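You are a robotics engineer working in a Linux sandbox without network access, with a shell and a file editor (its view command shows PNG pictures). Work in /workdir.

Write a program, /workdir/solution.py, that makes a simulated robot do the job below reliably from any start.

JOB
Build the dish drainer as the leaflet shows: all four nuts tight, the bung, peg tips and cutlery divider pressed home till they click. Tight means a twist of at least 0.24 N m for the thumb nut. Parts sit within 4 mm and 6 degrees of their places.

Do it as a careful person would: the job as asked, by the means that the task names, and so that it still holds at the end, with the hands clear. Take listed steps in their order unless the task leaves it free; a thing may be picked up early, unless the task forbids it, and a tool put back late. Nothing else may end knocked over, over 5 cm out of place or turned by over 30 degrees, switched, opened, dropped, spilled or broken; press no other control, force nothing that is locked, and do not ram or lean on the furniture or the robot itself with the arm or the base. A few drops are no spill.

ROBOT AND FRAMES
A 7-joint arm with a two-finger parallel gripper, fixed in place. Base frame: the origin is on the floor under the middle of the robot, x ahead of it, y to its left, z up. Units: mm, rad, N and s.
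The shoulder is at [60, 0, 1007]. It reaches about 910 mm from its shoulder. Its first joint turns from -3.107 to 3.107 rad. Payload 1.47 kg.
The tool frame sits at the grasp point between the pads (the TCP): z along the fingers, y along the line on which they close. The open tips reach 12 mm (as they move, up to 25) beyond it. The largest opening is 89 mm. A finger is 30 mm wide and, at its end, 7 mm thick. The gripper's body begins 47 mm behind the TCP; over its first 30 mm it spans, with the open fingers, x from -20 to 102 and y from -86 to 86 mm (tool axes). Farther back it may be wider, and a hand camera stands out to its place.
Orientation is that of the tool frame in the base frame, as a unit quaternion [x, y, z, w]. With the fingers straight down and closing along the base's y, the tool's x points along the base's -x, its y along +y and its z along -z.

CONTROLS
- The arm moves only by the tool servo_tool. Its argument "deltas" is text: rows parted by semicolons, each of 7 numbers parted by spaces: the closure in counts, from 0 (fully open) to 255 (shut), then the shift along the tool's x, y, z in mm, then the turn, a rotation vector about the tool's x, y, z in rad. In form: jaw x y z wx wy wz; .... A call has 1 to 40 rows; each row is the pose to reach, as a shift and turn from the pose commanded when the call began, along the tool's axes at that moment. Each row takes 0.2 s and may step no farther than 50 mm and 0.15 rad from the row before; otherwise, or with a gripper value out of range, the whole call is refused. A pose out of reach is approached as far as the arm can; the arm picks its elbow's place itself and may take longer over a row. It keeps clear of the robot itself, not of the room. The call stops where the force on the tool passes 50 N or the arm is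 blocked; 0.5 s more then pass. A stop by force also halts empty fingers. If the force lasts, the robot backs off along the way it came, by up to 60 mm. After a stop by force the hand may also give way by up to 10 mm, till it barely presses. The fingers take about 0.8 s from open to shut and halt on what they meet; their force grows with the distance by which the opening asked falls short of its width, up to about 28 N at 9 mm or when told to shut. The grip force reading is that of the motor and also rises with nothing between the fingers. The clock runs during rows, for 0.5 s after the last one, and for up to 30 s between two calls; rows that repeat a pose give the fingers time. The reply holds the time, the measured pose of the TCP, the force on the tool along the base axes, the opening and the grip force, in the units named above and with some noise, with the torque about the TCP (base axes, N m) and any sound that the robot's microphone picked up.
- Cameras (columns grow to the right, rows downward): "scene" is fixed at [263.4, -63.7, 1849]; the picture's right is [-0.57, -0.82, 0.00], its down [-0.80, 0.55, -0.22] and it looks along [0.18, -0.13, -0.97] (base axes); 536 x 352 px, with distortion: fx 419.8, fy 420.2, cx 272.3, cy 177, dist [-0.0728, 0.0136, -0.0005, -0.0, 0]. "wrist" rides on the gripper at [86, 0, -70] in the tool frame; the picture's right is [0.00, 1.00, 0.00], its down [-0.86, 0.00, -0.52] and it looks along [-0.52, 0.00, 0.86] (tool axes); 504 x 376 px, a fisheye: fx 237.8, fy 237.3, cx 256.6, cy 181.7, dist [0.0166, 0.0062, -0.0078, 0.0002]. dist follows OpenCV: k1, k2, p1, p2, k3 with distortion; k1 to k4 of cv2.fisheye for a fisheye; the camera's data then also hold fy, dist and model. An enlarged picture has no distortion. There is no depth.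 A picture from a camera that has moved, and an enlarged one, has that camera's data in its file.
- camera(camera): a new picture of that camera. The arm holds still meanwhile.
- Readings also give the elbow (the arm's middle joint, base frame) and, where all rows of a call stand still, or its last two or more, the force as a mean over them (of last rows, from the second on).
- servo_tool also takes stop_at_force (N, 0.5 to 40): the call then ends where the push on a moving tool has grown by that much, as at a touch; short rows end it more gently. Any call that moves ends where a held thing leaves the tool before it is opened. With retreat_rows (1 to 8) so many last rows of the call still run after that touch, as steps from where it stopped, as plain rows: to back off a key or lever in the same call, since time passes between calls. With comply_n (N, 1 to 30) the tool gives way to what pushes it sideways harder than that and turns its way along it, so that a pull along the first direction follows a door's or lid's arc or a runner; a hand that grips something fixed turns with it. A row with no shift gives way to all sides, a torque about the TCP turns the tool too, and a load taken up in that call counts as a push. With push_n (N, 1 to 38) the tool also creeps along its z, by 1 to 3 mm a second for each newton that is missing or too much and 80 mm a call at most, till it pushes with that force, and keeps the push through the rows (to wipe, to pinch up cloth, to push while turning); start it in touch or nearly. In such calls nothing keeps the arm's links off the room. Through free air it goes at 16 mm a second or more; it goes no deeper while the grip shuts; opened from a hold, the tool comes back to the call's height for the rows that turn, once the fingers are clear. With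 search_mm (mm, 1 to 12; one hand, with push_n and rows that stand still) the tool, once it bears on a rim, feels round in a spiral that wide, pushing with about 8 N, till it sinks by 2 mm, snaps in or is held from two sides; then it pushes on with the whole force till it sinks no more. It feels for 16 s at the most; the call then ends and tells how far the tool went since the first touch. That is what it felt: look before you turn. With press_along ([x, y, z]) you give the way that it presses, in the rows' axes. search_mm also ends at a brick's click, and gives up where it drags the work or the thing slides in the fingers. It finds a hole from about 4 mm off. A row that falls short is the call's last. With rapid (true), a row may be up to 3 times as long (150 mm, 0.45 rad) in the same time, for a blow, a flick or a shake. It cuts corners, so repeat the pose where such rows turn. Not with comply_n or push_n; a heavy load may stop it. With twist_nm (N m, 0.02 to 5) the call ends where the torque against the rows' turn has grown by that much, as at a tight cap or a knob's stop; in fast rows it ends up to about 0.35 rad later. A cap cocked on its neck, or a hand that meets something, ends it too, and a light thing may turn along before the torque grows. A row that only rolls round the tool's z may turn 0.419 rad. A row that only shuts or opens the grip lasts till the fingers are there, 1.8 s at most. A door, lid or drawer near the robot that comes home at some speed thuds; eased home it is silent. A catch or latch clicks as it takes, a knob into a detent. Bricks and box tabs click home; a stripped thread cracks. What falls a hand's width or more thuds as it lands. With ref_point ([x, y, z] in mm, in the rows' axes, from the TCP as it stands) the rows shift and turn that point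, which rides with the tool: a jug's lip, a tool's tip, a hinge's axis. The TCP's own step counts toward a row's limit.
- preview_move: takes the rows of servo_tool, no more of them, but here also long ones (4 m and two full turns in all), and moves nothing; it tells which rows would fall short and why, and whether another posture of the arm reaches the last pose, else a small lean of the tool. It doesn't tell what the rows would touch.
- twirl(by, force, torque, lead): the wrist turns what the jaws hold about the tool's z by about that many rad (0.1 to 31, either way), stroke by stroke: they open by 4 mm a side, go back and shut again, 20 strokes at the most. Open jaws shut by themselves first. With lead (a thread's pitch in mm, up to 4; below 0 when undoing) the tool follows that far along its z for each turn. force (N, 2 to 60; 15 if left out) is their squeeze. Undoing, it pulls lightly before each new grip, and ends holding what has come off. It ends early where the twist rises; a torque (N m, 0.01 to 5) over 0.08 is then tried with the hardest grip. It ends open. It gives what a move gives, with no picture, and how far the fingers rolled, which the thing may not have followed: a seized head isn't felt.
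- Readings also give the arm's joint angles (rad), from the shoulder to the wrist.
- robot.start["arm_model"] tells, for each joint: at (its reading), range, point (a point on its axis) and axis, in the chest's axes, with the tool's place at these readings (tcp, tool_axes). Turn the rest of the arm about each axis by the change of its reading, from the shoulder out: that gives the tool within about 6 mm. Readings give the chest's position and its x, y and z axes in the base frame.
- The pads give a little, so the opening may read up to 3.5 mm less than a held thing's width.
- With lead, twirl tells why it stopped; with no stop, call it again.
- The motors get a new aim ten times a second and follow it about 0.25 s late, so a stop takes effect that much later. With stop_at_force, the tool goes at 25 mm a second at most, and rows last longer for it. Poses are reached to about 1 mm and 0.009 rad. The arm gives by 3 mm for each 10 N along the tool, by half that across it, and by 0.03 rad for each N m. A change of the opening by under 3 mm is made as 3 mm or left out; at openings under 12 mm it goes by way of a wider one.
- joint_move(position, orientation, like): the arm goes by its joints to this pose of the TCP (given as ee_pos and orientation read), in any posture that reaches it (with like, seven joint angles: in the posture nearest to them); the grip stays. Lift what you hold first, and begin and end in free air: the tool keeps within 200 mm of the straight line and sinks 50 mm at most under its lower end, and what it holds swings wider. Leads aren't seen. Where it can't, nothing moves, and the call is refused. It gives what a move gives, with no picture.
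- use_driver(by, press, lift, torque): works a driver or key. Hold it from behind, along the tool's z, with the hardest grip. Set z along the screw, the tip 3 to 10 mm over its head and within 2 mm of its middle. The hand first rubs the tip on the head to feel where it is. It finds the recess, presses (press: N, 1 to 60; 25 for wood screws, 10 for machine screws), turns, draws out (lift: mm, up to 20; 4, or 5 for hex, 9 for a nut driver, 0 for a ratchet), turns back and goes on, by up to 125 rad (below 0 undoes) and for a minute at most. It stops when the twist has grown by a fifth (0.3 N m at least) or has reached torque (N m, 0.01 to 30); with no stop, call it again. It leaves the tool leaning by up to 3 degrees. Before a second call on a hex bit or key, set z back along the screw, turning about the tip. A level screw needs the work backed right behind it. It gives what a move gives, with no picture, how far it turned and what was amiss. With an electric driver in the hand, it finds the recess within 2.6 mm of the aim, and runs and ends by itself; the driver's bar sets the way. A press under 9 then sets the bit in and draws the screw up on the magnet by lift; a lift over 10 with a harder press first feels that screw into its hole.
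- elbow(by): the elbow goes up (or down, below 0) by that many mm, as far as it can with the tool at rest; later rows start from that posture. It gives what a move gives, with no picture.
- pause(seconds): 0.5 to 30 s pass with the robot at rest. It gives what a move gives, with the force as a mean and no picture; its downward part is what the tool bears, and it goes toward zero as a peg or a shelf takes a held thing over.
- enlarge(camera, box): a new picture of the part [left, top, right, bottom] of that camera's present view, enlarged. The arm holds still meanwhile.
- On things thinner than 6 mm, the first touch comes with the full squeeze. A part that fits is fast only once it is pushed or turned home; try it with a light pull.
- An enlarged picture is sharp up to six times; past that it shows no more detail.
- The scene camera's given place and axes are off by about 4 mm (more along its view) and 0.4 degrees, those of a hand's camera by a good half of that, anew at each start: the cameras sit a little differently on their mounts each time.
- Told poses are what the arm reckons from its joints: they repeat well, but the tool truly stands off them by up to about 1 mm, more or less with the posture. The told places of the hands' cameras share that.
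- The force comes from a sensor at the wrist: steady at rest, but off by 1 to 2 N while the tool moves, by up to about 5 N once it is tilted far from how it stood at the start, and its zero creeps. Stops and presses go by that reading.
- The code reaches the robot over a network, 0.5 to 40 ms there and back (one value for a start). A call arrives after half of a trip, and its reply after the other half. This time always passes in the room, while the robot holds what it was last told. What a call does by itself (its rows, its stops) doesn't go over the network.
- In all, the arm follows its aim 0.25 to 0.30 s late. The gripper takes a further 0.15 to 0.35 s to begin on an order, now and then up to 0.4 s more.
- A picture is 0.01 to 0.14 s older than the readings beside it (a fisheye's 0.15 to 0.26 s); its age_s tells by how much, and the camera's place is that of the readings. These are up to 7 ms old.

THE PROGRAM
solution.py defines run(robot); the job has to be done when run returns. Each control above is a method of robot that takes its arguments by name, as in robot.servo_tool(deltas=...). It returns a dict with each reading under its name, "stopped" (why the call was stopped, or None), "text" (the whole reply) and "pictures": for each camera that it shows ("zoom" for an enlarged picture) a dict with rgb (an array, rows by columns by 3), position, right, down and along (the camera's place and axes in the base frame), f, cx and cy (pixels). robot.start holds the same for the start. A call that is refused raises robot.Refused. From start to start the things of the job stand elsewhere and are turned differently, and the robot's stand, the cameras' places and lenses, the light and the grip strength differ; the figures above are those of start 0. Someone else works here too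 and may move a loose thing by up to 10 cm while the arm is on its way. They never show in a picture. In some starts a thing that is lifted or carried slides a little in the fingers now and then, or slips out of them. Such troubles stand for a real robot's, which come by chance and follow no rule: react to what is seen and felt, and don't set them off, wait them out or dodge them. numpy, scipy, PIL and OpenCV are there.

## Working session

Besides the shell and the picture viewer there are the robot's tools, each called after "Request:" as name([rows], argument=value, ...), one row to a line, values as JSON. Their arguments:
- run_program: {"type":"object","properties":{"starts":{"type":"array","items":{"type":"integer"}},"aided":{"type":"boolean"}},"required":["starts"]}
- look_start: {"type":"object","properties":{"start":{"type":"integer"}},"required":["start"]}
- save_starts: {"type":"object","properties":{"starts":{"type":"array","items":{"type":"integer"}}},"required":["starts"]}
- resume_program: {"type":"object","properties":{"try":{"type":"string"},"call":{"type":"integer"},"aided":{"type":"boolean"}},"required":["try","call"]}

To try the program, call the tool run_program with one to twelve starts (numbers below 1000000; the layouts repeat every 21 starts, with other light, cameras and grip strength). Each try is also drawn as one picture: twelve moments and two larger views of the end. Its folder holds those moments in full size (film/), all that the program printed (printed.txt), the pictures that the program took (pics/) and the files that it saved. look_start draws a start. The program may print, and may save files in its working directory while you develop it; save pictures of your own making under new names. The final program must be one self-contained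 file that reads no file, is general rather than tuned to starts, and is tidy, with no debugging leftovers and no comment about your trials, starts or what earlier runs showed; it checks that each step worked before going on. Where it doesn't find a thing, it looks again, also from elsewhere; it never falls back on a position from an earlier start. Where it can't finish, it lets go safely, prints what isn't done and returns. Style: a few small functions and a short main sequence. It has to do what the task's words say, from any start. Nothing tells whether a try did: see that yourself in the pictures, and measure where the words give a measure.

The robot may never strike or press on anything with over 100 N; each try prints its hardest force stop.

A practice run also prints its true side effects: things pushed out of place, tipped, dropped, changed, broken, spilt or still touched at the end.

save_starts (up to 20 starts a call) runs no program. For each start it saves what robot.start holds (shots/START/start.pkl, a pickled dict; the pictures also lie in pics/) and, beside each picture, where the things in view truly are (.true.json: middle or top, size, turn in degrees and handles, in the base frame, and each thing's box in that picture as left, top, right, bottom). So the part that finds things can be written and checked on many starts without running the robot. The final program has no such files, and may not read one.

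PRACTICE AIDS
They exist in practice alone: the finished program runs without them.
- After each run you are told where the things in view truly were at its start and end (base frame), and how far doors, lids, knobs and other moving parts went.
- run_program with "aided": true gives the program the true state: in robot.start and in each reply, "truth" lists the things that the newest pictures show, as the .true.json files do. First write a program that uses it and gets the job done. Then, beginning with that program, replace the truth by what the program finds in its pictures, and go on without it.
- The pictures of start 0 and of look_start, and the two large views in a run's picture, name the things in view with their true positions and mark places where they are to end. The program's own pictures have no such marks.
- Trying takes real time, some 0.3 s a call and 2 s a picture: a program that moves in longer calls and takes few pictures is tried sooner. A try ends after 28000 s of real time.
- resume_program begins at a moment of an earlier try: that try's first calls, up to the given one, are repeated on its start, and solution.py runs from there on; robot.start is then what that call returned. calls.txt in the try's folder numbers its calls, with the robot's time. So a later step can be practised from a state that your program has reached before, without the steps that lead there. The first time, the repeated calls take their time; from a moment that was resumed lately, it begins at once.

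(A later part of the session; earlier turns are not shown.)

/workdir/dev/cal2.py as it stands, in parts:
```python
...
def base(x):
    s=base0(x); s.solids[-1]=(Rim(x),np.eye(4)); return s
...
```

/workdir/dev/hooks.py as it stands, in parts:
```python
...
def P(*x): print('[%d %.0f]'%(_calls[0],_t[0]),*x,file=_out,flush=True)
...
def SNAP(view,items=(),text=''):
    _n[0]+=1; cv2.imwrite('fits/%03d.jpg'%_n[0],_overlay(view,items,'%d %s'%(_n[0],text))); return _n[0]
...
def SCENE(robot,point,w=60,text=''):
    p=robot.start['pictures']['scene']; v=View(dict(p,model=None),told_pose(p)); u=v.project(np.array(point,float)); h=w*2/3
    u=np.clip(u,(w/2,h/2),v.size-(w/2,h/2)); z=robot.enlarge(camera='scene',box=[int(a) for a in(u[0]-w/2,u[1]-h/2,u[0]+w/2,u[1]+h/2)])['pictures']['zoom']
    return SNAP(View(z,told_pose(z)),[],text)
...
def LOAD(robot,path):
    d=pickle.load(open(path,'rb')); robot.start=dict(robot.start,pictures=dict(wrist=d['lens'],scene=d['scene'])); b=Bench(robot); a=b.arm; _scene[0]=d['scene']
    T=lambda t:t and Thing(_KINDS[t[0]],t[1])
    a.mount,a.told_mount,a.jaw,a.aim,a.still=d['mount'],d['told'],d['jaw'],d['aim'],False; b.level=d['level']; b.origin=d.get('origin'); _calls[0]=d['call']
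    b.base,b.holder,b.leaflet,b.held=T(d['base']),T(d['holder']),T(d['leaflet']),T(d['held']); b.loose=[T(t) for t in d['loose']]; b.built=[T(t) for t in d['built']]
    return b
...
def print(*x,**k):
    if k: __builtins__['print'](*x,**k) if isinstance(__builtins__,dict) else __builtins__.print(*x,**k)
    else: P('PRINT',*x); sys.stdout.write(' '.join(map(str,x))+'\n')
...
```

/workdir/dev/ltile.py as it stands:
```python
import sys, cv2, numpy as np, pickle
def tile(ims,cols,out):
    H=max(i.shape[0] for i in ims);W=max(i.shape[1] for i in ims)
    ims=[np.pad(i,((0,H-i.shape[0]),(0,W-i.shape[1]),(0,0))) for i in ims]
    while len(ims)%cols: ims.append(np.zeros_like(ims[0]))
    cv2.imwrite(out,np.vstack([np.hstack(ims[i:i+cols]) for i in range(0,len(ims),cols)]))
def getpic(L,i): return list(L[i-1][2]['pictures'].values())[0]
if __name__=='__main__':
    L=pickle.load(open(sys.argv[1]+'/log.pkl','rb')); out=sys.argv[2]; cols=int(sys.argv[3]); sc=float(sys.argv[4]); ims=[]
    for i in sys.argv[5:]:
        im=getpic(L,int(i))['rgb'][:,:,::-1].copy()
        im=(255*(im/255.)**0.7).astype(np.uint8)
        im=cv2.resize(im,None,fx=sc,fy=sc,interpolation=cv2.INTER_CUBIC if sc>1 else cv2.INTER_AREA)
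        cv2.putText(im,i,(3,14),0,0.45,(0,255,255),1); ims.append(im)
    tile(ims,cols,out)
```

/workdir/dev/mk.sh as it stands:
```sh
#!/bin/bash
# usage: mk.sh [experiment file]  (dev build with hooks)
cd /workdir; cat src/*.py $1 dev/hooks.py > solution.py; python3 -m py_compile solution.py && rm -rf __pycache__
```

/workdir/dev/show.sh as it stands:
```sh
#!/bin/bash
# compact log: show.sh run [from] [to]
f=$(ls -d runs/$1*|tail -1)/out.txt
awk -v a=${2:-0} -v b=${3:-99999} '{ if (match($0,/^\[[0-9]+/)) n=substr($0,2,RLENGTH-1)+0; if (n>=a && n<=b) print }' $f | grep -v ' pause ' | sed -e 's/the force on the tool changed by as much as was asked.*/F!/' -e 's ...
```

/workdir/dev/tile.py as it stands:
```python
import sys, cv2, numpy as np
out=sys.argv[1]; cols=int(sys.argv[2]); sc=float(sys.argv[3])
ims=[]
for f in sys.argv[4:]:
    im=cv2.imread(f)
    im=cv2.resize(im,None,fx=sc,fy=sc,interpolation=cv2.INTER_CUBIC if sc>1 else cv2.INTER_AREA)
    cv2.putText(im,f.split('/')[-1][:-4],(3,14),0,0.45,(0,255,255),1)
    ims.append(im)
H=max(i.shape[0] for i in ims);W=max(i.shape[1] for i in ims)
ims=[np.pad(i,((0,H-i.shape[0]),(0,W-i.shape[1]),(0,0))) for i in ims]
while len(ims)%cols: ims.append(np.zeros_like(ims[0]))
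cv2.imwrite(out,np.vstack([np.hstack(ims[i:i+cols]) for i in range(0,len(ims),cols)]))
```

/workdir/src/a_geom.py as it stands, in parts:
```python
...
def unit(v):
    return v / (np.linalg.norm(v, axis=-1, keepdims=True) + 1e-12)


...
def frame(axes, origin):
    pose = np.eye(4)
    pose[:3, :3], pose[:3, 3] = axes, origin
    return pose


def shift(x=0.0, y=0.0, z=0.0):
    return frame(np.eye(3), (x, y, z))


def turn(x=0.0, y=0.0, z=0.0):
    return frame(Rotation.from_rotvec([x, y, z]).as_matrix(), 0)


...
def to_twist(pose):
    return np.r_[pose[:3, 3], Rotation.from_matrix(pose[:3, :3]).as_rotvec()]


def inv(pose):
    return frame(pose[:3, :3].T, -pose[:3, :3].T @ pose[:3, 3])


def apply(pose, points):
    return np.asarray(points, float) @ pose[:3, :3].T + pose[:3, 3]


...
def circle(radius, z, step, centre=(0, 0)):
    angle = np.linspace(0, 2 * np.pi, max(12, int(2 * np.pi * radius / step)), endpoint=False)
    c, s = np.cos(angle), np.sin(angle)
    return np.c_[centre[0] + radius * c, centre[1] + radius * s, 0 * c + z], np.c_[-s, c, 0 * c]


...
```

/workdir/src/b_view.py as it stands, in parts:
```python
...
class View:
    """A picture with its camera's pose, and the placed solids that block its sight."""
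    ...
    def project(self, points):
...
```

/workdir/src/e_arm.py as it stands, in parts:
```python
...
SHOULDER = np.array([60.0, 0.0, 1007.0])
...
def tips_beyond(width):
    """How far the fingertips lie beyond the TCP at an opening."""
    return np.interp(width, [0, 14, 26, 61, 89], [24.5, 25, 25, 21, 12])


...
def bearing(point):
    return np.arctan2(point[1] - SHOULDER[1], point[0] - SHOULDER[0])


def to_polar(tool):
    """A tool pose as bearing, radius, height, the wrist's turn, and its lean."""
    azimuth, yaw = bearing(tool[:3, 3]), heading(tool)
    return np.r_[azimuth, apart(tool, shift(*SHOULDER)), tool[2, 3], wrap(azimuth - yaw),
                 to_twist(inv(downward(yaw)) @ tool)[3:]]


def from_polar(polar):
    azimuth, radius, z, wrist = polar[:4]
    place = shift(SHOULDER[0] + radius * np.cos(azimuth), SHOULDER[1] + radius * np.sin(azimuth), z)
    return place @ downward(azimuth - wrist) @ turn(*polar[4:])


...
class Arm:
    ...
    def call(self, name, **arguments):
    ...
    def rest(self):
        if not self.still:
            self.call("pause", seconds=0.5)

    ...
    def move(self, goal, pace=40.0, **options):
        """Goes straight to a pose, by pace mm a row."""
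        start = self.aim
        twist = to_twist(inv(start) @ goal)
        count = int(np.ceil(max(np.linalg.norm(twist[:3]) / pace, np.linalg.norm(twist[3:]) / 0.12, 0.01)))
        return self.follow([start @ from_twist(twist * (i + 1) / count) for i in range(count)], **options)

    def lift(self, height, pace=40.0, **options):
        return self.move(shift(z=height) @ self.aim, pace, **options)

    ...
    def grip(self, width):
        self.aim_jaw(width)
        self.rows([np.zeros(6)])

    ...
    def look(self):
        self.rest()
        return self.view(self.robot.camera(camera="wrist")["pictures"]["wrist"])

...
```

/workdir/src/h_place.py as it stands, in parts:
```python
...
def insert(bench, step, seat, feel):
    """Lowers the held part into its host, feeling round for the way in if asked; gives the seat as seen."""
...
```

```bash
cd /workdir; W=240 dev/show.sh 018_start8 74 94; echo; W=260 sed -n '/^\[27 56/,/^\[50 /p' runs/018_start0/out.txt | grep -v ' pause ' | cut -c1-330; echo; sed -n '/^\[368 524/,/^\[379 /p' runs/018_start0/out.txt | grep -v ' pause ' | cut -c1-330
```

```text
[75 116]    fit inspect RAIL [21] 0.88 at [ 470.85 -182.51  752.02] d [ 0.18 -0.   -0.68] [-0.24 -0.15 -0.  ] 0.1s
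[75 116] STATE step 2 rail
[75 116]    chose rail [422.   4. 740.] polar [362.08   0.01  -0.     0.  ] 0.0s
[76 117]    servo 2 154 0.323 0.111 -76.4 0 0 -0  > 471.8 -183.1 890.8 F 0.1 -0.1 0.4 T 0.0 w 35.7
[77 121]    servo 14 146 -188 45.3 -0.73 0.0044 -0.0022 -1.55  > 421.8 4.5 890.7 F -0.3 -0.1 -0.1 T 0.01 w 38.4
[79 122]    stock gone [] lack [] [22] 1.1s
[79 122]    chose rail [422.   4. 740.] polar [361.91   0.01   0.     0.  ] 0.0s
[80 124]    servo 5 146 -0.0369 0.404 97.3 -0.0018 0.0006 0.0014  > 422.1 4.7 793.9 F -0.2 0.0 0.0 T 0.0 w 38.4
[82 126]    fit sight RAIL [23] 0.94 at [421.68   4.49 739.7 ] d [-0.21  0.27 -0.  ] [ 0.   -0.    0.05] 0.1s
[83 126]    servo 1 146 -0.21 -0.204 5.42 -0.0018 0.0006 -0.0008  > 421.4 4.7 788.2 F -0.1 0.1 0.0 T 0.01 w 38.4
[84 128]    servo 4 146 0 -0 19.5 -0 0 -0 {'stop_at_force': 8} > 421.2 4.3 776.4 F -0.2 -0.1 1.0 T -0.01 w 38.9 stopped in row 4: F!
[84 128] PRINT trying again: the fingers met something on their way to the rail
[84 128]    chose rail [422.   4. 740.] polar [361.7    0.01   0.     0.  ] 0.0s
[85 129]    servo 3 146 -0.227 -0.453 -113 -0 -0 -0  > 421.6 5.1 890.2 F -0.3 0.6 0.0 T 0.01 w 38.4
[86 130]    servo 2 146 0.475 -0.192 -0.0002 -0.004 0.002 -0.0028  > 421.5 4.9 890.0 F -0.1 0.4 0.0 T 0.0 w 38.4
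[88 131]    stock gone [] lack [] [24] 1.1s
[88 131]    chose rail [422.   4. 740.] polar [361.78   0.01   0.     0.  ] 0.0s
[89 134]    servo 5 146 0.104 0.278 97.1 0.0012 -0 0.0009  > 421.5 4.3 792.2 F -0.6 0.1 0.0 T 0.0 w 38.4
[91 135]    fit sight RAIL [25] 0.94 at [421.47   4.16 739.7 ] d [-0.28 -0.05 -0.  ] [ 0.   -0.    0.04] 0.1s
[92 136]    servo 1 146 -0.476 -0.0169 4.94 0.0012 0 -0.0005  > 421.7 4.5 787.6 F -0.4 0.4 -0.2 T 0.01 w 38.4
[93 137]    servo 4 146 0 -0 19.5 -0 0 0 {'stop_at_force': 8} > 421.8 4.9 776.1 F 0.0 0.6 -0.4 T 0.02 w 38.4 stopped in row 4: F!
[93 137] PRINT trying again: the fingers met something on their way to the rail
[93 137]    chose rail [421.   4. 740.] polar [361.5    0.01   0.     0.  ] 0.0s
[94 138]    servo 3 146 -0.227 0.682 -114 -0 0 -0  > 421.4 3.8 889.6 F -0.4 0.0 0.1 T 0.01 w 38.4

[27 56]    CAL level 739.8 [-0.16 -0.97  2.25 -0.1   0.09  0.06] leaflet [ 735.46 -109.01]
[27 56] STATE step 0 bung
[27 56]    chose bung [270. -30. 740.] polar [211.97   0.12   0.     0.  ] 0.4s
[28 57]    servo 3 255 -0.0811 -0.559 -113 0 0 -0  > 527.9 -136.1 889.6 F -0.1 0.2 0.1 T 0.0 w 0.0 j3/7 2.211 -2.492
[29 62]    servo 20 166 211 -184 0.763 -0.0017 0.0061 2.3  > 269.5 -31.5 889.1 F 0.3 -0.1 -0.3 T 0.0 w 30.7 j3/7 2.505 0.628
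[31 63]    stock gone [] lack [] [9] 2.1s
[31 63]    chose bung [273. -30. 740.] polar [215.51   0.12  -0.     0.  ] 0.3s
[32 68]    servo 5 166 3.32 -1.59 88.8 -0.0006 0.0001 -0.0003  > 272.8 -29.9 807.1 F -0.1 0.0 0.2 T 0.0 w 30.7 j3/7 2.567 0.475 out of reach, approached as far as the arm can: row 5 (row 5: the arm would meet the robot's body; short by 7.0 mm and 0.0 rad)
[33 69] PRINT trying again: the arm did not get to its goal
[33 69]    chose bung [273. -30. 740.] polar [215.51   0.12  -0.     0.  ] 0.4s
[34 70]    servo 3 166 -0.136 -0.149 -82.6 0 -0 -0  > 272.6 -30.1 889.9 F -0.4 0.3 -0.1 T -0.01 w 30.7 j3/7 2.515 0.621
[35 71]    servo 2 166 0.521 -0.0459 -0.0008 -0.0018 0.0016 -0.0011  > 273.4 -30.0 890.9 F 0.1 -0.3 -0.1 T 0.0 w 30.7 j3/7 2.492 0.641
[37 72]    stock gone [] lack [] [10] 2.2s
[37 72]    chose bung [273. -29. 740.] polar [215.28   0.12   0.     0.  ] 0.4s
[38 77]    servo 5 166 -0.243 -0.426 89.3 -0.0006 0.0001 -0.0003  > 273.0 -29.8 810.9 F -0.1 -0.1 0.3 T 0.0 w 30.7 j3/7 2.574 0.476 out of reach, approached as far as the arm can: row 5 (row 5: the arm would meet the robot's body; short by 10.0 mm and 0.0 rad)
[39 78] PRINT trying again: the arm did not get to its goal
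[39 78]    chose bung [273. -29. 740.] polar [215.28   0.12   0.     0.  ] 0.3s
[40 79]    servo 2 166 0.0205 0.156 -78.8 -0 -0 0  > 272.7 -29.7 889.0 F 0.1 -0.2 0.1 T -0.01 w 30.7 j3/7 2.524 0.616
[41 80]    servo 2 166 0.166 -0.368 -0.0007 0.002 -0.0003 0.0012  > 273.5 -29.3 889.4 F 0.2 -0.1 0.0 T -0.01 w 30.7 j3/7 2.501 0.637
[43 81]    stock gone [] lack [] [11] 2.1s
[43 81]    chose bung [273. -30. 740.] polar [215.3    0.12   0.     0.  ] 0.4s
[44 86]    servo 5 166 -0.014 0.329 88.9 0.0006 -0.0001 0.0004  > 272.9 -29.7 808.9 F -0.2 -0.2 0.4 T -0.01 w 30.7 j3/7 2.58 0.473 out of reach, approached as far as the arm can: row 5 (row 5: the arm would meet the robot's body; short by 8.0 mm and 0.0 rad)
[45 87] PRINT trying again: the arm did not get to its goal
[45 87]    chose bung [273. -30. 740.] polar [215.3    0.12   0.     0.  ] 0.4s
[46 88]    servo 3 166 -0.0911 0.175 -80.8 0 -0 0  > 272.6 -29.9 890.1 F 0.2 0.2 0.0 T 0.0 w 30.7 j3/7 2.512 0.63
[47 89]    servo 2 166 0.28 0.0274 -0.0003 0.0022 0.0011 0.0012  > 273.7 -30.4 889.9 F -0.4 0.1 0.2 T 0.0 w 30.7 j3/7 2.491 0.644
[49 90]    stock gone [] lack [] [12] 2.1s
[49 90]    chose bung [273. -30. 740.] polar [215.51   0.12   0.     0.  ] 0.3s
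[50 95]    servo 5 166 0.0831 0.007 89 0.0006 -0.0001 0.0004  > 273.9 -30.3 800.9 F -0.1 0.1 0.1 T 0.0 w 30.7 j3/7 2.635 0.431

[368 524]    servo 1 255 0 0 0 0 0 0.036  > 470.9 -311.9 799.5 F 0.0 -0.5 -0.6 T 0.4 w 25.7 j3/7 2.14 -2.796
[368 524]    TWIST 0.39
[369 525]    servo 1 149 0 0 0 0 0 0  > 470.9 -311.9 799.5 F 0.2 0.0 -0.7 T 0.01 w 37.0 j3/7 2.138 -2.787
[370 526]    servo 3 149 0.0524 -0.131 -30.6 0 0 0  > 470.8 -311.7 830.4 F 0.4 0.1 -0.5 T 0.0 w 37.0 j3/7 2.072 -2.754
[372 527]    fit inspect NUT [66] 0.68 at [ 470.6  -311.23  770.76] d [-0.2   0.28 -0.04] [-0.1   0.05  0.  ] 0.1s
[372 527] STATE step 7 hoop
[372 527]    chose hoop [ 491. -448.  744.] polar [622.08  -0.79   0.     0.  ] 1.0s
[373 529]    servo 2 149 0.0736 -0.23 -59.9 0 0 0  > 470.3 -311.2 889.8 F 0.3 0.2 -0.6 T 0.01 w 37.0 j3/7 1.95 -2.69
[374 532]    servo 15 199 -137 11.6 -15.2 -0.0039 0.0022 1.65  > 490.9 -426.1 902.1 F 0.3 0.0 -0.7 T 0.01 w 19.5 j3/7 1.607 -1.593 out of reach, approached as far as the arm can: row 13 (row 13: joint 1 at its end (1 is at the shoulder); short by 12.0 mm and 0.122 rad)
[375 533] PRINT trying again: the arm did not get to its goal
[375 533]    chose hoop [ 491. -448.  744.] polar [622.08  -0.79   0.     0.  ] 0.9s
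[376 535]    servo 3 199 -4.41 21.7 -2.59 0.0054 -0 0.239  > 490.6 -426.1 902.2 F 0.3 0.1 -0.5 T 0.0 w 19.5 j3/7 1.607 -1.585 out of reach, approached as far as the arm can: row 1 (row 1: joint 1 at its end (1 is at the shoulder); short by 11.0 mm and 0.105 rad)
[377 536] PRINT trying again: the arm did not get to its goal
[377 536]    chose hoop [ 491. -448.  744.] polar [622.08  -0.79   0.     0.  ] 0.9s
[378 538]    servo 3 199 -4.07 21.8 -2.53 0.006 -0 0.233  > 490.6 -426.1 902.1 F 0.4 -0.2 -0.4 T 0.0 w 19.5 j3/7 1.607 -1.585 out of reach, approached as far as the arm can: row 1 (row 1: joint 1 at its end (1 is at the shoulder); short by 11.0 mm and 0.105 rad)
```

```bash
cd /workdir; python3 dev/tile.py /tmp/t.png 2 1.4 runs/018_start8/fits/022.jpg runs/018_start8/fits/023.jpg; for s in 0 4 6 8; do echo == $s; grep -o '^\[[0-9]* .*j3/7 [-0-9.]* [-0-9.]*' runs/018_start$s/out.txt | sed -e 's/\] .*j3\/7//' | awk 'NR<16 || NR%25==0 {printf "%s:%s ", $1,$3} END{print ""}'; done
```

```text
== 0
[1:-0.126 [2:-0.126 [4:0.164 [5:0.164 [7:0.447 [8:0.447 [10:0.675 [11:0.675 [13:1.861 [14:1.861 [16:1.986 [17:1.986 [19:2.201 [20:2.201 [22:2.304 [34:2.515 [66:0.922 [98:0.951 [129:1.061 [157:1.265 [184:1.824 [216:0.415 [241:1.157 [272:1.824 [300:1.792 [328:0.965 [356:1.778 [382:1.607 
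== 4
[1:0.332 [2:0.332 [4:0.03 [5:0.031 [7:-0.234 [8:-0.232 [10:-0.51 [11:-0.51 [13:0.365 [14:0.365 [16:0.499 [17:0.497 [19:0.51 [20:0.51 [22:0.634 [35:0.208 [66:0.476 [99:0.766 [129:0.07 [155:0.782 [185:1.204 [210:1.213 [241:1.857 [266:2.489 [297:2.171 [322:2.517 [350:2.307 [384:2.272 [416:2.292 [449:2.367 [481:2.47 [514:2.316 [548:2.316 [579:1.782 [611:2.25 [644:2.154 [675:2.094 
== 6
[1:0.271 [2:0.271 [4:-0.028 [5:-0.028 [7:-0.319 [8:-0.319 [10:-0.574 [11:-0.574 [13:0.082 [14:0.082 [16:0.297 [17:0.297 [19:0.45 [20:0.45 [22:0.658 [35:0.4 [68:0.653 [100:0.443 [131:0.866 [156:0.803 [187:0.613 [212:0.991 [240:0.85 [268:0.712 [294:0.344 [324:1.107 [349:1.037 [380:0.96 [412:0.663 [445:0.569 [476:0.85 [510:0.803 [543:0.379 [575:0.754 [609:0.658 [640:0.525 [672:1.299 [702:0.614 
== 8
[1:-0.023 [2:-0.023 [4:0.26 [5:0.26 [7:0.52 [8:0.518 [10:0.731 [11:0.73 [13:1.662 [14:1.662 [16:1.286 [17:1.286 [19:0.977 [20:0.977 [22:1.014 [35:0.48 [66:0.843 [99:1.018 [131:0.761 
```

View /tmp/t.png

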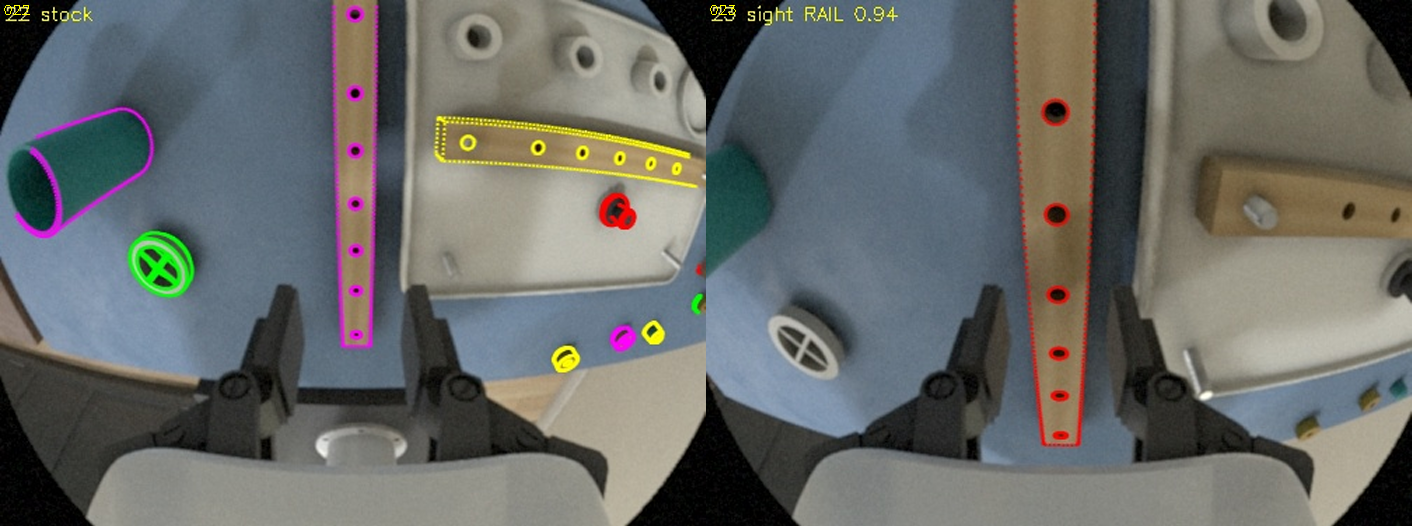

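```bash
cd /workdir; cat dev/base.py; cat > /tmp/f.py <<'E'
import sys; sys.path.insert(0,'dev')
exec(open('dev/base.py').read())
import pickle
d=pickle.load(open('runs/018_start8/fits/023.pkl','rb'))
print(d[4])
v=d[0][0]; rgb=v['rgb']
im=(255*(rgb[170:330,240:420,::-1]/255.)**0.5).astype(np.uint8); S=6
im=cv2.resize(im,None,fx=S,fy=S,interpolation=cv2.INTER_CUBIC)
view=View.__new__(View); view.__dict__.update(v); view.eye=view.pose[:3,3]; view.size=np.array([504,376])
tool=frame(Rotation.from_quat(d[4]['orientation']).as_matrix(),d[4]['ee_pos']); w=d[4]['grip_width']; tip=tips_beyond(w)
for t in range(0,31,5):
  for h in range(0,61,5):
    u=view.project(apply(tool,(15,w/2+t,tip-h))); u=(u-(240,170)+0.5)*S
    cv2.circle(im,(int(u[0]),int(u[1])),2,(0,0,255) if t%10==0 and h%10==0 else (0,255,255),-1)
cv2.imwrite('/tmp/t.png',im)
s=pickle.load(open('runs/018_start8/state_75.pkl','rb')); print(apply(inv(s['base'][1]),(421.5,4.4,740)))
st=pickle.load(open('shots/0/start.pkl','rb')); print(st['arm_model'])
E
python3 /tmp/f.py
```

```text
import pickle,sys,glob,json,time
for _f in sorted(glob.glob('/workdir/src/*.py')): exec(compile(open(_f).read(),_f,'exec'))
sys.path.insert(0,'/workdir/dev')
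from ltile import tile,getpic
np.set_printoptions(precision=2,suppress=True,linewidth=170)
def overlay(view,items,sc=1,gam=0.7,text=''):
    im=(255*(view.rgb[:,:,::-1]/255.)**gam).astype(np.uint8)
    im=cv2.resize(im,None,fx=sc,fy=sc,interpolation=cv2.INTER_CUBIC)
    for k,(sh,po) in enumerate(items):
        p,w,_=seen_outline(view,sh,po)
        for u in (view.project(apply(po,p))+.5)*sc-.5:
            cv2.circle(im,(int(u[0]*16),int(u[1]*16)),8,[(0,0,255),(0,255,255),(255,0,255),(0,255,0)][k%4],-1,cv2.LINE_AA,4)
    cv2.putText(im,text,(3,14),0,0.45,(0,255,255),1)
    return im
def loadfit(path,dc=0):
    vs,name,expected,pose,last=pickle.load(open(path,'rb')); tool=frame(Rotation.from_quat(last['orientation']).as_matrix(),last['ee_pos']); out=[]
    for d in vs:
        v=View(dict(rgb=d['rgb'],f=1,cx=0,cy=0),d['pose'],[(b,tool) for b in hand_blocks(last['grip_width'])]); v.focal,v.centre,v.lens=d['focal'],d['centre']+(dc if d['lens'] is not None else 0),d['lens']; out.append(v)
    return out,globals().get(name),expected,pose,tool
def residuals(v,shape,pose,span=3):
    o=[]
    for k,so in enumerate(shape.solids):
        sub=Shape([so],shape.step); p,w,_=seen_outline(v.behind(shape.placed(pose)),sub,pose)
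        if len(p)<10: continue
        q=refine([v.behind(shape.placed(pose))],sub,pose,pose,np.array([3,3,0,0,0,0]),pose) ; o.append((k,len(p),(inv(pose)@q)[:2,3].round(1).tolist()))
    return o
{'ee_pos': [421.9, 4.4, 794.1], 'orientation': [1.0, 0.0, -0.001, -0.003], 'grip_width': 38.4}
[-187.88  -33.3     0.3 ]
{'at': [-1.19468, -0.21555, -0.011, 2.08811, -0.00279, 1.26955, 1.93557], 'range': [[-3.05433, 3.05433], [-2.02458, 2.05949], [-3.05433, 3.05433], [-0.05236, 3.15905], [-3.05433, 3.05433], [-1.65806, 3.10669], [-3.05433, 3.05433]], 'point': [[60.0, 0.0, 0.0], [60.0, 0.0, 0.0], [37.0, 58.3, 286.2], [55.3, 10.4, 297.4], [180.4, -316.6, 269.6], [180.4, -316.6, 269.6], [207.6, -387.5, 172.6]], 'axis': [[0.0, 0.0, 1.0], [0.9301, 0.3673, 0.0], [-0.0785, 0.1989, 0.9769], [0.934, 0.3572, 0.0024], [0.3417, -0.8916, -0.2972], [0.9337, 0.358, -0.0003], [-0.0005, 0.0005, -1.0]], 'slides': [False, False, False, False, False, False, False], 'tcp': [207.5, -387.4, 22.8], 'tool_axes': [[-1.0, -0.0014, 0.0005], [-0.0014, 1.0, 0.0005], [-0.0005, 0.0005, -1.0]]}
```

View /tmp/t.png

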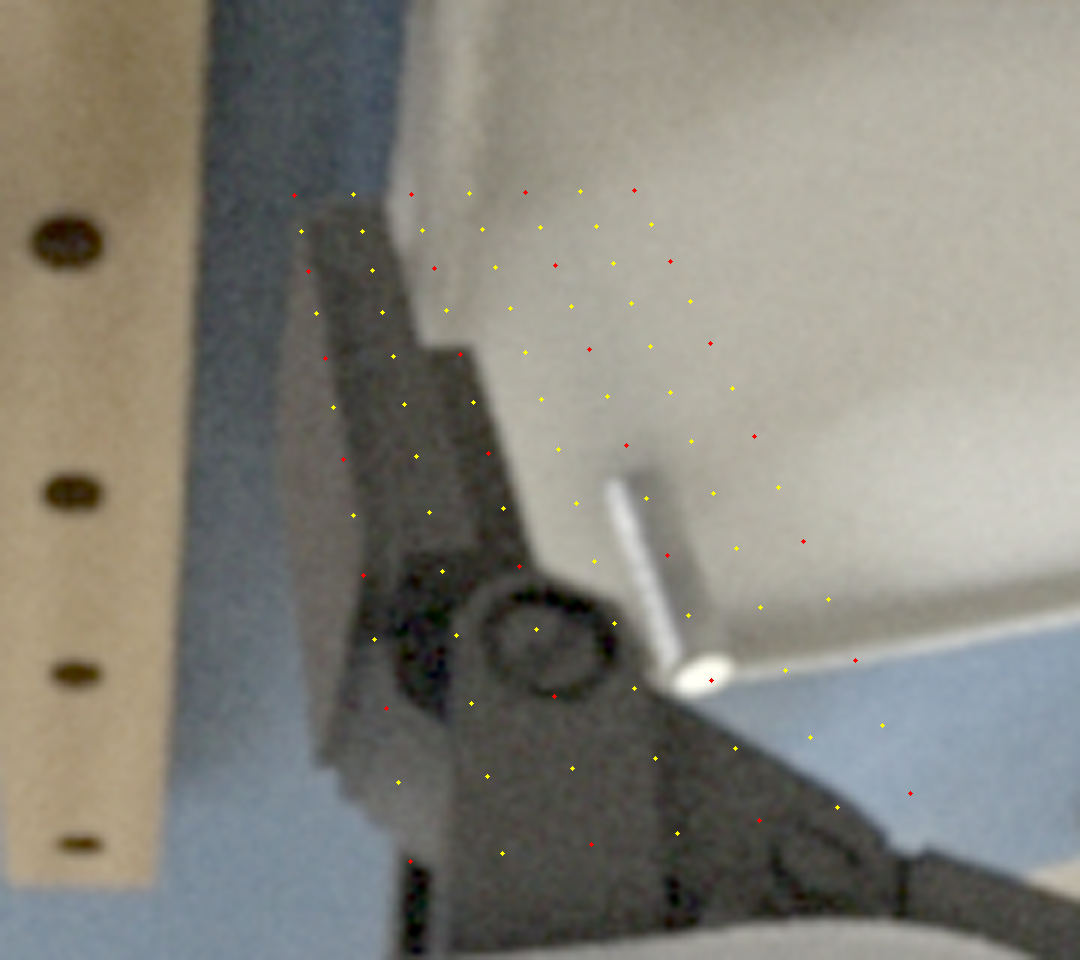

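```bash
cd /workdir; cat > dev/x1.py <<'E'
def run(robot):
    b=LOAD(robot,'/workdir/runs/018_start8/state_75.pkl'); arm=b.arm
    arm.aim=arm.tool; arm.jaw=146
    home=arm.aim
    def probe(dx,dy,w):
        arm.move(home); arm.grip(w); arm.move(home@shift(dx,dy))
        arm.move(home@shift(dx,dy,20),1.5,stop_at_force=4); z=arm.tool[2,3]
        arm.move(arm.aim@shift(z=3),1.5); arm.rest()
        P('PROBE',dx,dy,w,z,arm.now['force'],arm.now['torque'])
        SNAP(arm.look()); arm.move(home@shift(dx,dy))
    probe(0,0,38); probe(0,0,31); probe(0,-4,38); probe(45,0,38); probe(-45,0,38)
    SCENE(robot,(421,4,760),120)
    arm.lift(150)
    for k in range(3):
        arm.call('elbow',by=150); P(arm.now['joint angles'],arm.now['elbow'],arm.now['text'][-200:])
    q=arm.now['joint angles']
    arm.call('joint_move',position=arm.now['ee_pos'],orientation=arm.now['orientation'],like=[0,0,0,1.2,0,1.2,0]); P(arm.now['joint angles'],arm.now['text'])
E
dev/mk.sh dev/x1.py; sed -n 80,86p runs/018_start8/calls.txt | cut -c1-150
```

```text
80 124.5 s servo_tool
81 125.5 s pause
82 125.5 s camera
83 126.4 s servo_tool
84 127.9 s servo_tool
85 129.1 s servo_tool
86 130.1 s servo_tool
```

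Request:
resume_program(try="018_start8", call=83)

```text
start 8: the program ran to its end; ended at 176 s after 46 calls; force stops 0; side effects: none; picture: runs/019_start8/film.png
truly, at the start (base frame, mm): dish drainer base middle [459.0, -183.0, 761.0], turned -89.0 degrees; bamboo rail middle [422.0, 5.0, 749.0], turned 0.0 degrees; bamboo rail middle [531.0, 55.0, 749.0], turned -175.0 degrees; plate hoop middle [416.0, -448.0, 795.0], turned -92.0 degrees; plate hoop middle [414.0, -484.0, 795.0], turned -92.0 degrees; plate hoop middle [413.0, -520.0, 795.0], turned -92.0 degrees; plate hoop middle [411.0, -551.0, 795.0], turned -92.0 degrees; plate hoop middle [410.0, -592.0, 795.0], turned -92.0 degrees; glass peg middle [515.0, -462.0, 801.0], turned -92.0 degrees; glass peg middle [513.0, -522.0, 801.0], turned -92.0 degrees; glass peg middle [510.0, -582.0, 801.0], turned -92.0 degrees; cutlery cup middle [473.0, 187.0, 790.0], turned 100.0 degrees; drain bung middle [239.0, -481.0, 753.0], turned -88.0 degrees; thumb nut middle [259.0, -314.0, 748.0], turned -94.0 degrees; thumb nut middle [294.0, 73.0, 748.0], turned 115.0 degrees; thumb nut middle [237.0, -234.0, 748.0], turned 104.0 degrees
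truly, at the end (base frame, mm): dish drainer base middle [459.0, -183.0, 761.0], turned -89.0 degrees; bamboo rail middle [422.0, 5.0, 749.0], turned 0.0 degrees; bamboo rail middle [471.0, -183.0, 762.0], turned 91.0 degrees; plate hoop middle [416.0, -448.0, 795.0], turned -92.0 degrees; plate hoop middle [414.0, -484.0, 795.0], turned -92.0 degrees; plate hoop middle [413.0, -520.0, 795.0], turned -92.0 degrees; plate hoop middle [411.0, -551.0, 795.0], turned -92.0 degrees; plate hoop middle [410.0, -592.0, 795.0], turned -92.0 degrees; glass peg middle [515.0, -462.0, 801.0], turned -92.0 degrees; glass peg middle [513.0, -522.0, 801.0], turned -92.0 degrees; glass peg middle [510.0, -582.0, 801.0], turned -92.0 degrees; cutlery cup middle [473.0, 187.0, 790.0], turned 100.0 degrees; drain bung middle [426.0, -201.0, 767.0], turned -41.0 degrees; thumb nut middle [259.0, -314.0, 748.0], turned -94.0 degrees; thumb nut middle [294.0, 73.0, 748.0], turned 115.0 degrees; thumb nut middle [237.0, -234.0, 748.0], turned 104.0 degrees
```

```bash
cd /workdir; grep -E 'PROBE|stop_at|elbow|joint' runs/019_start8/out.txt | cut -c1-260; tail -22 runs/019_start8/out.txt | cut -c1-300;  python3 dev/tile.py /tmp/t.png 3 1 runs/019_start8/fits/00[1-6].jpg
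```

```text
[79 132]    servo 14 146 -0 0 20 0 0 0 {'stop_at_force': 4} > 421.2 4.5 776.5 F -0.5 0.2 0.6 T 0.01 w 38.9 j3/7 0.944 0.11 stopped in row 11: the force on the tool changed by as much as was asked; the commanded pose now lies on the row's line, as far along as 
[81 134] PROBE 0 0 38 776.5 [-3.5, 0.8, 8.6] [-0.31, 0.0, -0.07]
[87 140]    servo 14 166 -0 0 20 0 0 -0 {'stop_at_force': 4} > 421.5 4.5 765.1 F -0.5 0.1 0.1 T 0.01 w 30.4 j3/7 0.89 0.175
[89 142] PROBE 0 0 31 765.1 [-4.6, -0.5, 9.6] [-0.2, -0.09, -0.03]
[95 149]    servo 14 146 0 -0 20 0 0 0 {'stop_at_force': 4} > 421.5 8.9 765.6 F -0.5 -0.1 0.0 T 0.01 w 37.6 j3/7 0.897 0.192
[97 151] PROBE 0 -4 38 765.6 [-3.1, 0.0, 6.6] [-0.2, -0.11, -0.04]
[103 157]    servo 14 146 0 0 20 0 0 0 {'stop_at_force': 4} > 466.7 4.7 776.7 F 0.1 0.0 -0.1 T 0.0 w 37.6 j3/7 0.881 0.286 stopped in row 9: the force on the tool changed by as much as was asked; the commanded pose now lies on the row's line, as far along as t
[105 159] PROBE 45 0 38 776.7 [-3.1, 0.4, 7.5] [-0.23, 0.03, -0.09]
[111 166]    servo 14 146 0 0 20 0 0 0 {'stop_at_force': 4} > 376.2 5.5 765.4 F -0.4 -0.1 -0.5 T 0.01 w 37.6 j3/7 1.082 -0.15
[113 168] PROBE -45 0 38 765.4 [-1.4, 0.0, 6.0] [-0.19, 0.02, -0.01]
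[118 171]    elbow {'by': 150} > 375.8 3.2 935.2 F -0.7 -0.2 -0.2 T 0.0 w 37.6 j3/7 0.286 -0.15 out of reach, approached as far as the arm can: row 1
elbow: [-33.0, 45.0, 1285.9]
[119 172]    elbow {'by': 150} > 375.9 3.2 935.4 F -0.6 -0.2 0.0 T 0.0 w 37.6 j3/7 0.288 -0.152 out of reach, approached as far as the arm can: row 1
elbow: [-33.0, 46.0, 1286.0]
[120 173]    elbow {'by': 150} > 375.9 3.2 935.4 F -0.7 -0.3 -0.2 T 0.0 w 37.6 j3/7 0.288 -0.152 out of reach, approached as far as the arm can: row 1
elbow: [-33.0, 46.0, 1286.0]
[121 176]    joint {'position': [375.9, 3.2, 935.4], 'orientation': [1.0, 0.0, 0.0, -0.008], 'like': [0, 0, 0, 1.2, 0, 1.2, 0]} > 375.7 2.8 935.3 F -0.8 -0.2 -0.3 T 0.01 w 37.6 j3/7 -0.93 0.613
joint angles: [1.094, -0.887, -0.93, 2.553, -0.688, 1.29, 0.613]
elbow: [1.9, -204.1, 1216.0]
out of reach, approached as far as the arm can: row 1
chest position: [0.0, -0.0, 1007.0]
chest axes: [[1.0, 0.0, 0.0], [0.0, 1.0, 0.0], [0.0, 0.0, 1.0]]
[120 173]    elbow {'by': 150} > 375.9 3.2 935.4 F -0.7 -0.3 -0.2 T 0.0 w 37.6 j3/7 0.288 -0.152 out of reach, approached as far as the arm can: row 1
[120 173] [-0.312, -0.522, 0.288, 2.601, 0.182, 1.054, -0.152] [-33.0, 46.0, 1286.0] 2, 1.054, -0.152]
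elbow: [-33.0, 46.0, 1286.0]
out of reach, approached as far as the arm can: row 1
chest position: [0.0, -0.0, 1007.0]
chest axes: [[1.0, 0.0, 0.0], [0.0, 1.0, 0.0], [0.0, 0.0, 1.0]]
[121 176]    joint {'position': [375.9, 3.2, 935.4], 'orientation': [1.0, 0.0, 0.0, -0.008], 'like': [0, 0, 0, 1.2, 0, 1.2, 0]} > 375.7 2.8 935.3 F -0.8 -0.2 -0.3 T 0.01 w 37.6 j3/7 -0.93 0.613
[121 176] [1.094, -0.887, -0.93, 2.553, -0.688, 1.29, 0.613] t: 175.5
ee_pos: [375.7, 2.8, 935.3]
orientation: [1.0, -0.001, 0.0, -0.008]
force: [-0.8, -0.2, -0.3]
torque: [0.03, -0.12, 0.01]
grip_width: 37.6
grasp_force: 0.0
joint angles: [1.094, -0.887, -0.93, 2.553, -0.688, 1.29, 0.613]
elbow: [1.9, -204.1, 1216.0]
chest position: [0.0, -0.0, 1007.0]
chest axes: [[1.0, 0.0, 0.0], [0.0, 1.0, 0.0], [0.0, 0.0, 1.0]]
[121 176] end
```

View /tmp/t.png

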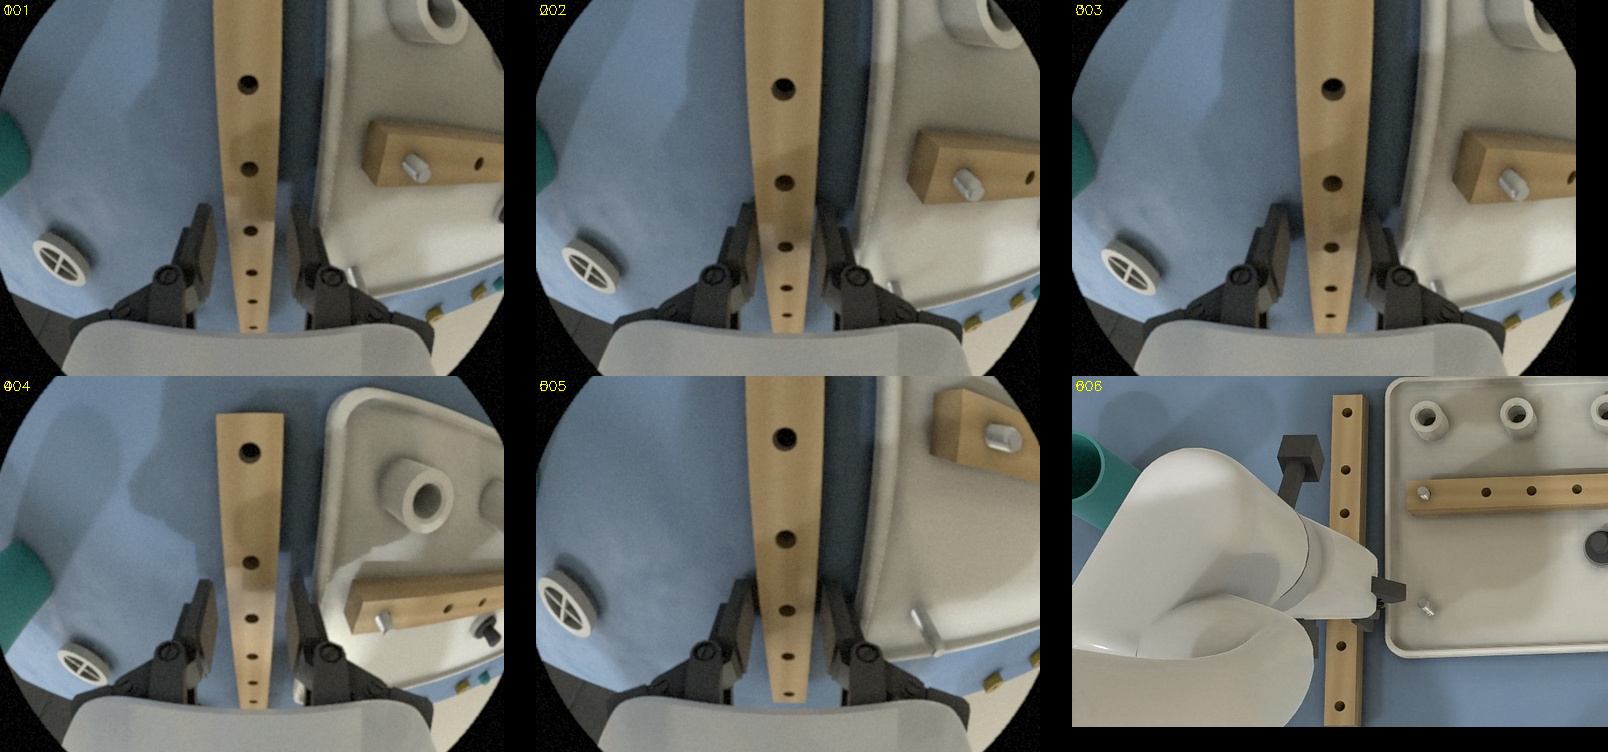

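```bash
cd /workdir; cat > dev/fk.py <<'E'
exec(open('/workdir/dev/base.py').read())
M=pickle.load(open('/workdir/shots/0/start.pkl','rb'))['arm_model']
def fk(q):
    T=np.eye(4)
    for a,p,ax,at in zip(q,M['point'],M['axis'],M['at']):
        T=T@shift(*p)@turn(*(unit(np.array(ax))*(a-at)))@shift(*-np.array(p))
    return shift(z=1007)@T@frame(np.array(M['tool_axes']).T,M['tcp'])
def posture(tool):
    w=apply(tool,(0,0,-247))-SHOULDER; out=np.hypot(*w[:2])-76; d=np.hypot(out,w[2])
    up=np.arctan2(out,w[2])-np.arccos((298**2+d*d-351**2)/(2*298*d))-0.177
    bend=np.arccos((d*d-298**2-351**2)/(2*298*351))+0.4
    return np.r_[bearing(tool[:3,3]),up,0,bend,0,np.pi-up-bend,to_polar(tool)[3]]
def ik(tool,q0,j3):
    f=lambda q:np.r_[to_twist(inv(tool)@fk(q))*[1,1,1,300,300,300],(q[2]-j3)*300]
    r=least_squares(f,q0); return r.x,r.cost
if __name__=='__main__':
  for r in (215,300,400,500,620):
    for z in (890,1040):
        T=from_polar([0,r,z,0,0,0,0]); q0=posture(T); o=[]
        q=q0
        for j3 in np.arange(0.1,1.6,0.1):
            q,c=ik(T,q,j3)
            if round(j3,1) in(0.5,1.0,1.5):
                D=np.array([fk(q+(q0-q)*s)[:3,3]-T[:3,3] for s in np.linspace(0,1,11)]); o.append('j3 %.1f j1 %.2f j2 %.2f j7 %.2f dev %.0f dz %.0f c%.0f'%(j3,q[0],q[1],q[6],np.linalg.norm(D,axis=1).max(),D[:,2].min(),c))
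        print(r,z,'err %.1f'%np.linalg.norm(fk(q0)[:3,3]-T[:3,3]),q0[[1,3,5]],' | '.join(o))
E
python3 dev/fk.py
```

```text
215 890 err 0.5 [-0.91  2.97  1.09] j3 0.5 j1 -0.49 j2 -1.01 j7 -0.39 dev 6 dz -0 c0 | j3 1.0 j1 -1.29 j2 -1.77 j7 -1.03 dev 54 dz -4 c21 | j3 1.5 j1 -1.67 j2 -3.13 j7 0.02 dev 193 dz -66 c2714
215 1040 err 0.6 [-0.94  2.55  1.53] j3 0.5 j1 -0.94 j2 -1.16 j7 -0.65 dev 18 dz -0 c0 | j3 1.0 j1 -1.44 j2 -1.35 j7 -0.95 dev 50 dz -31 c3603 | j3 1.5 j1 -1.49 j2 -1.06 j7 -0.75 dev 114 dz -67 c17719
300 890 err 0.5 [-0.49  2.74  0.89] j3 0.5 j1 -0.50 j2 -0.55 j7 -0.26 dev 5 dz -0 c0 | j3 1.0 j1 -1.07 j2 -0.90 j7 -0.65 dev 36 dz -0 c0 | j3 1.5 j1 -1.41 j2 -1.15 j7 -0.82 dev 64 dz -47 c2845
300 1040 err 0.5 [-0.62  2.38  1.38] j3 0.5 j1 -0.70 j2 -0.73 j7 -0.35 dev 10 dz -0 c0 | j3 1.0 j1 -1.48 j2 -1.14 j7 -0.82 dev 56 dz -14 c969 | j3 1.5 j1 -1.58 j2 -0.35 j7 -0.28 dev 98 dz -8 c9015
400 890 err 0.4 [-0.12  2.42  0.85] j3 0.5 j1 -0.51 j2 -0.14 j7 -0.07 dev 2 dz -0 c0 | j3 1.0 j1 -1.02 j2 -0.23 j7 -0.20 dev 13 dz -0 c0 | j3 1.5 j1 -1.56 j2 -0.54 j7 -0.49 dev 64 dz -11 c256
400 1040 err 0.4 [-0.27  2.11  1.3 ] j3 0.5 j1 -0.58 j2 -0.31 j7 -0.14 dev 4 dz -0 c0 | j3 1.0 j1 -1.29 j2 -0.61 j7 -0.45 dev 44 dz -0 c0 | j3 1.5 j1 -1.58 j2 -0.19 j7 -0.15 dev 45 dz -2 c1777
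500 890 err 0.4 [0.19 2.04 0.91] j3 0.5 j1 -0.48 j2 0.21 j7 0.09 dev 3 dz -3 c0 | j3 1.0 j1 -0.93 j2 0.33 j7 0.24 dev 21 dz -20 c0 | j3 1.5 j1 -1.22 j2 0.85 j7 0.62 dev 111 dz -96 c0
500 1040 err 0.4 [0.07 1.75 1.32] j3 0.5 j1 -0.48 j2 0.08 j7 0.03 dev 1 dz -1 c0 | j3 1.0 j1 -0.94 j2 0.12 j7 0.08 dev 8 dz -8 c0 | j3 1.5 j1 -1.27 j2 0.39 j7 0.29 dev 52 dz -51 c0
620 890 err 0.3 [0.58 1.47 1.1 ] j3 0.5 j1 -0.37 j2 0.63 j7 0.18 dev 9 dz -9 c0 | j3 1.0 j1 -0.67 j2 0.83 j7 0.39 dev 45 dz -40 c0 | j3 1.5 j1 -0.81 j2 1.21 j7 0.56 dev 121 dz -94 c0
620 1040 err 0.2 [0.55 1.08 1.51] j3 0.5 j1 -0.30 j2 0.59 j7 0.13 dev 7 dz -7 c0 | j3 1.0 j1 -0.54 j2 0.74 j7 0.28 dev 31 dz -29 c0 | j3 1.5 j1 -0.64 j2 0.99 j7 0.43 dev 78 dz -65 c0
```

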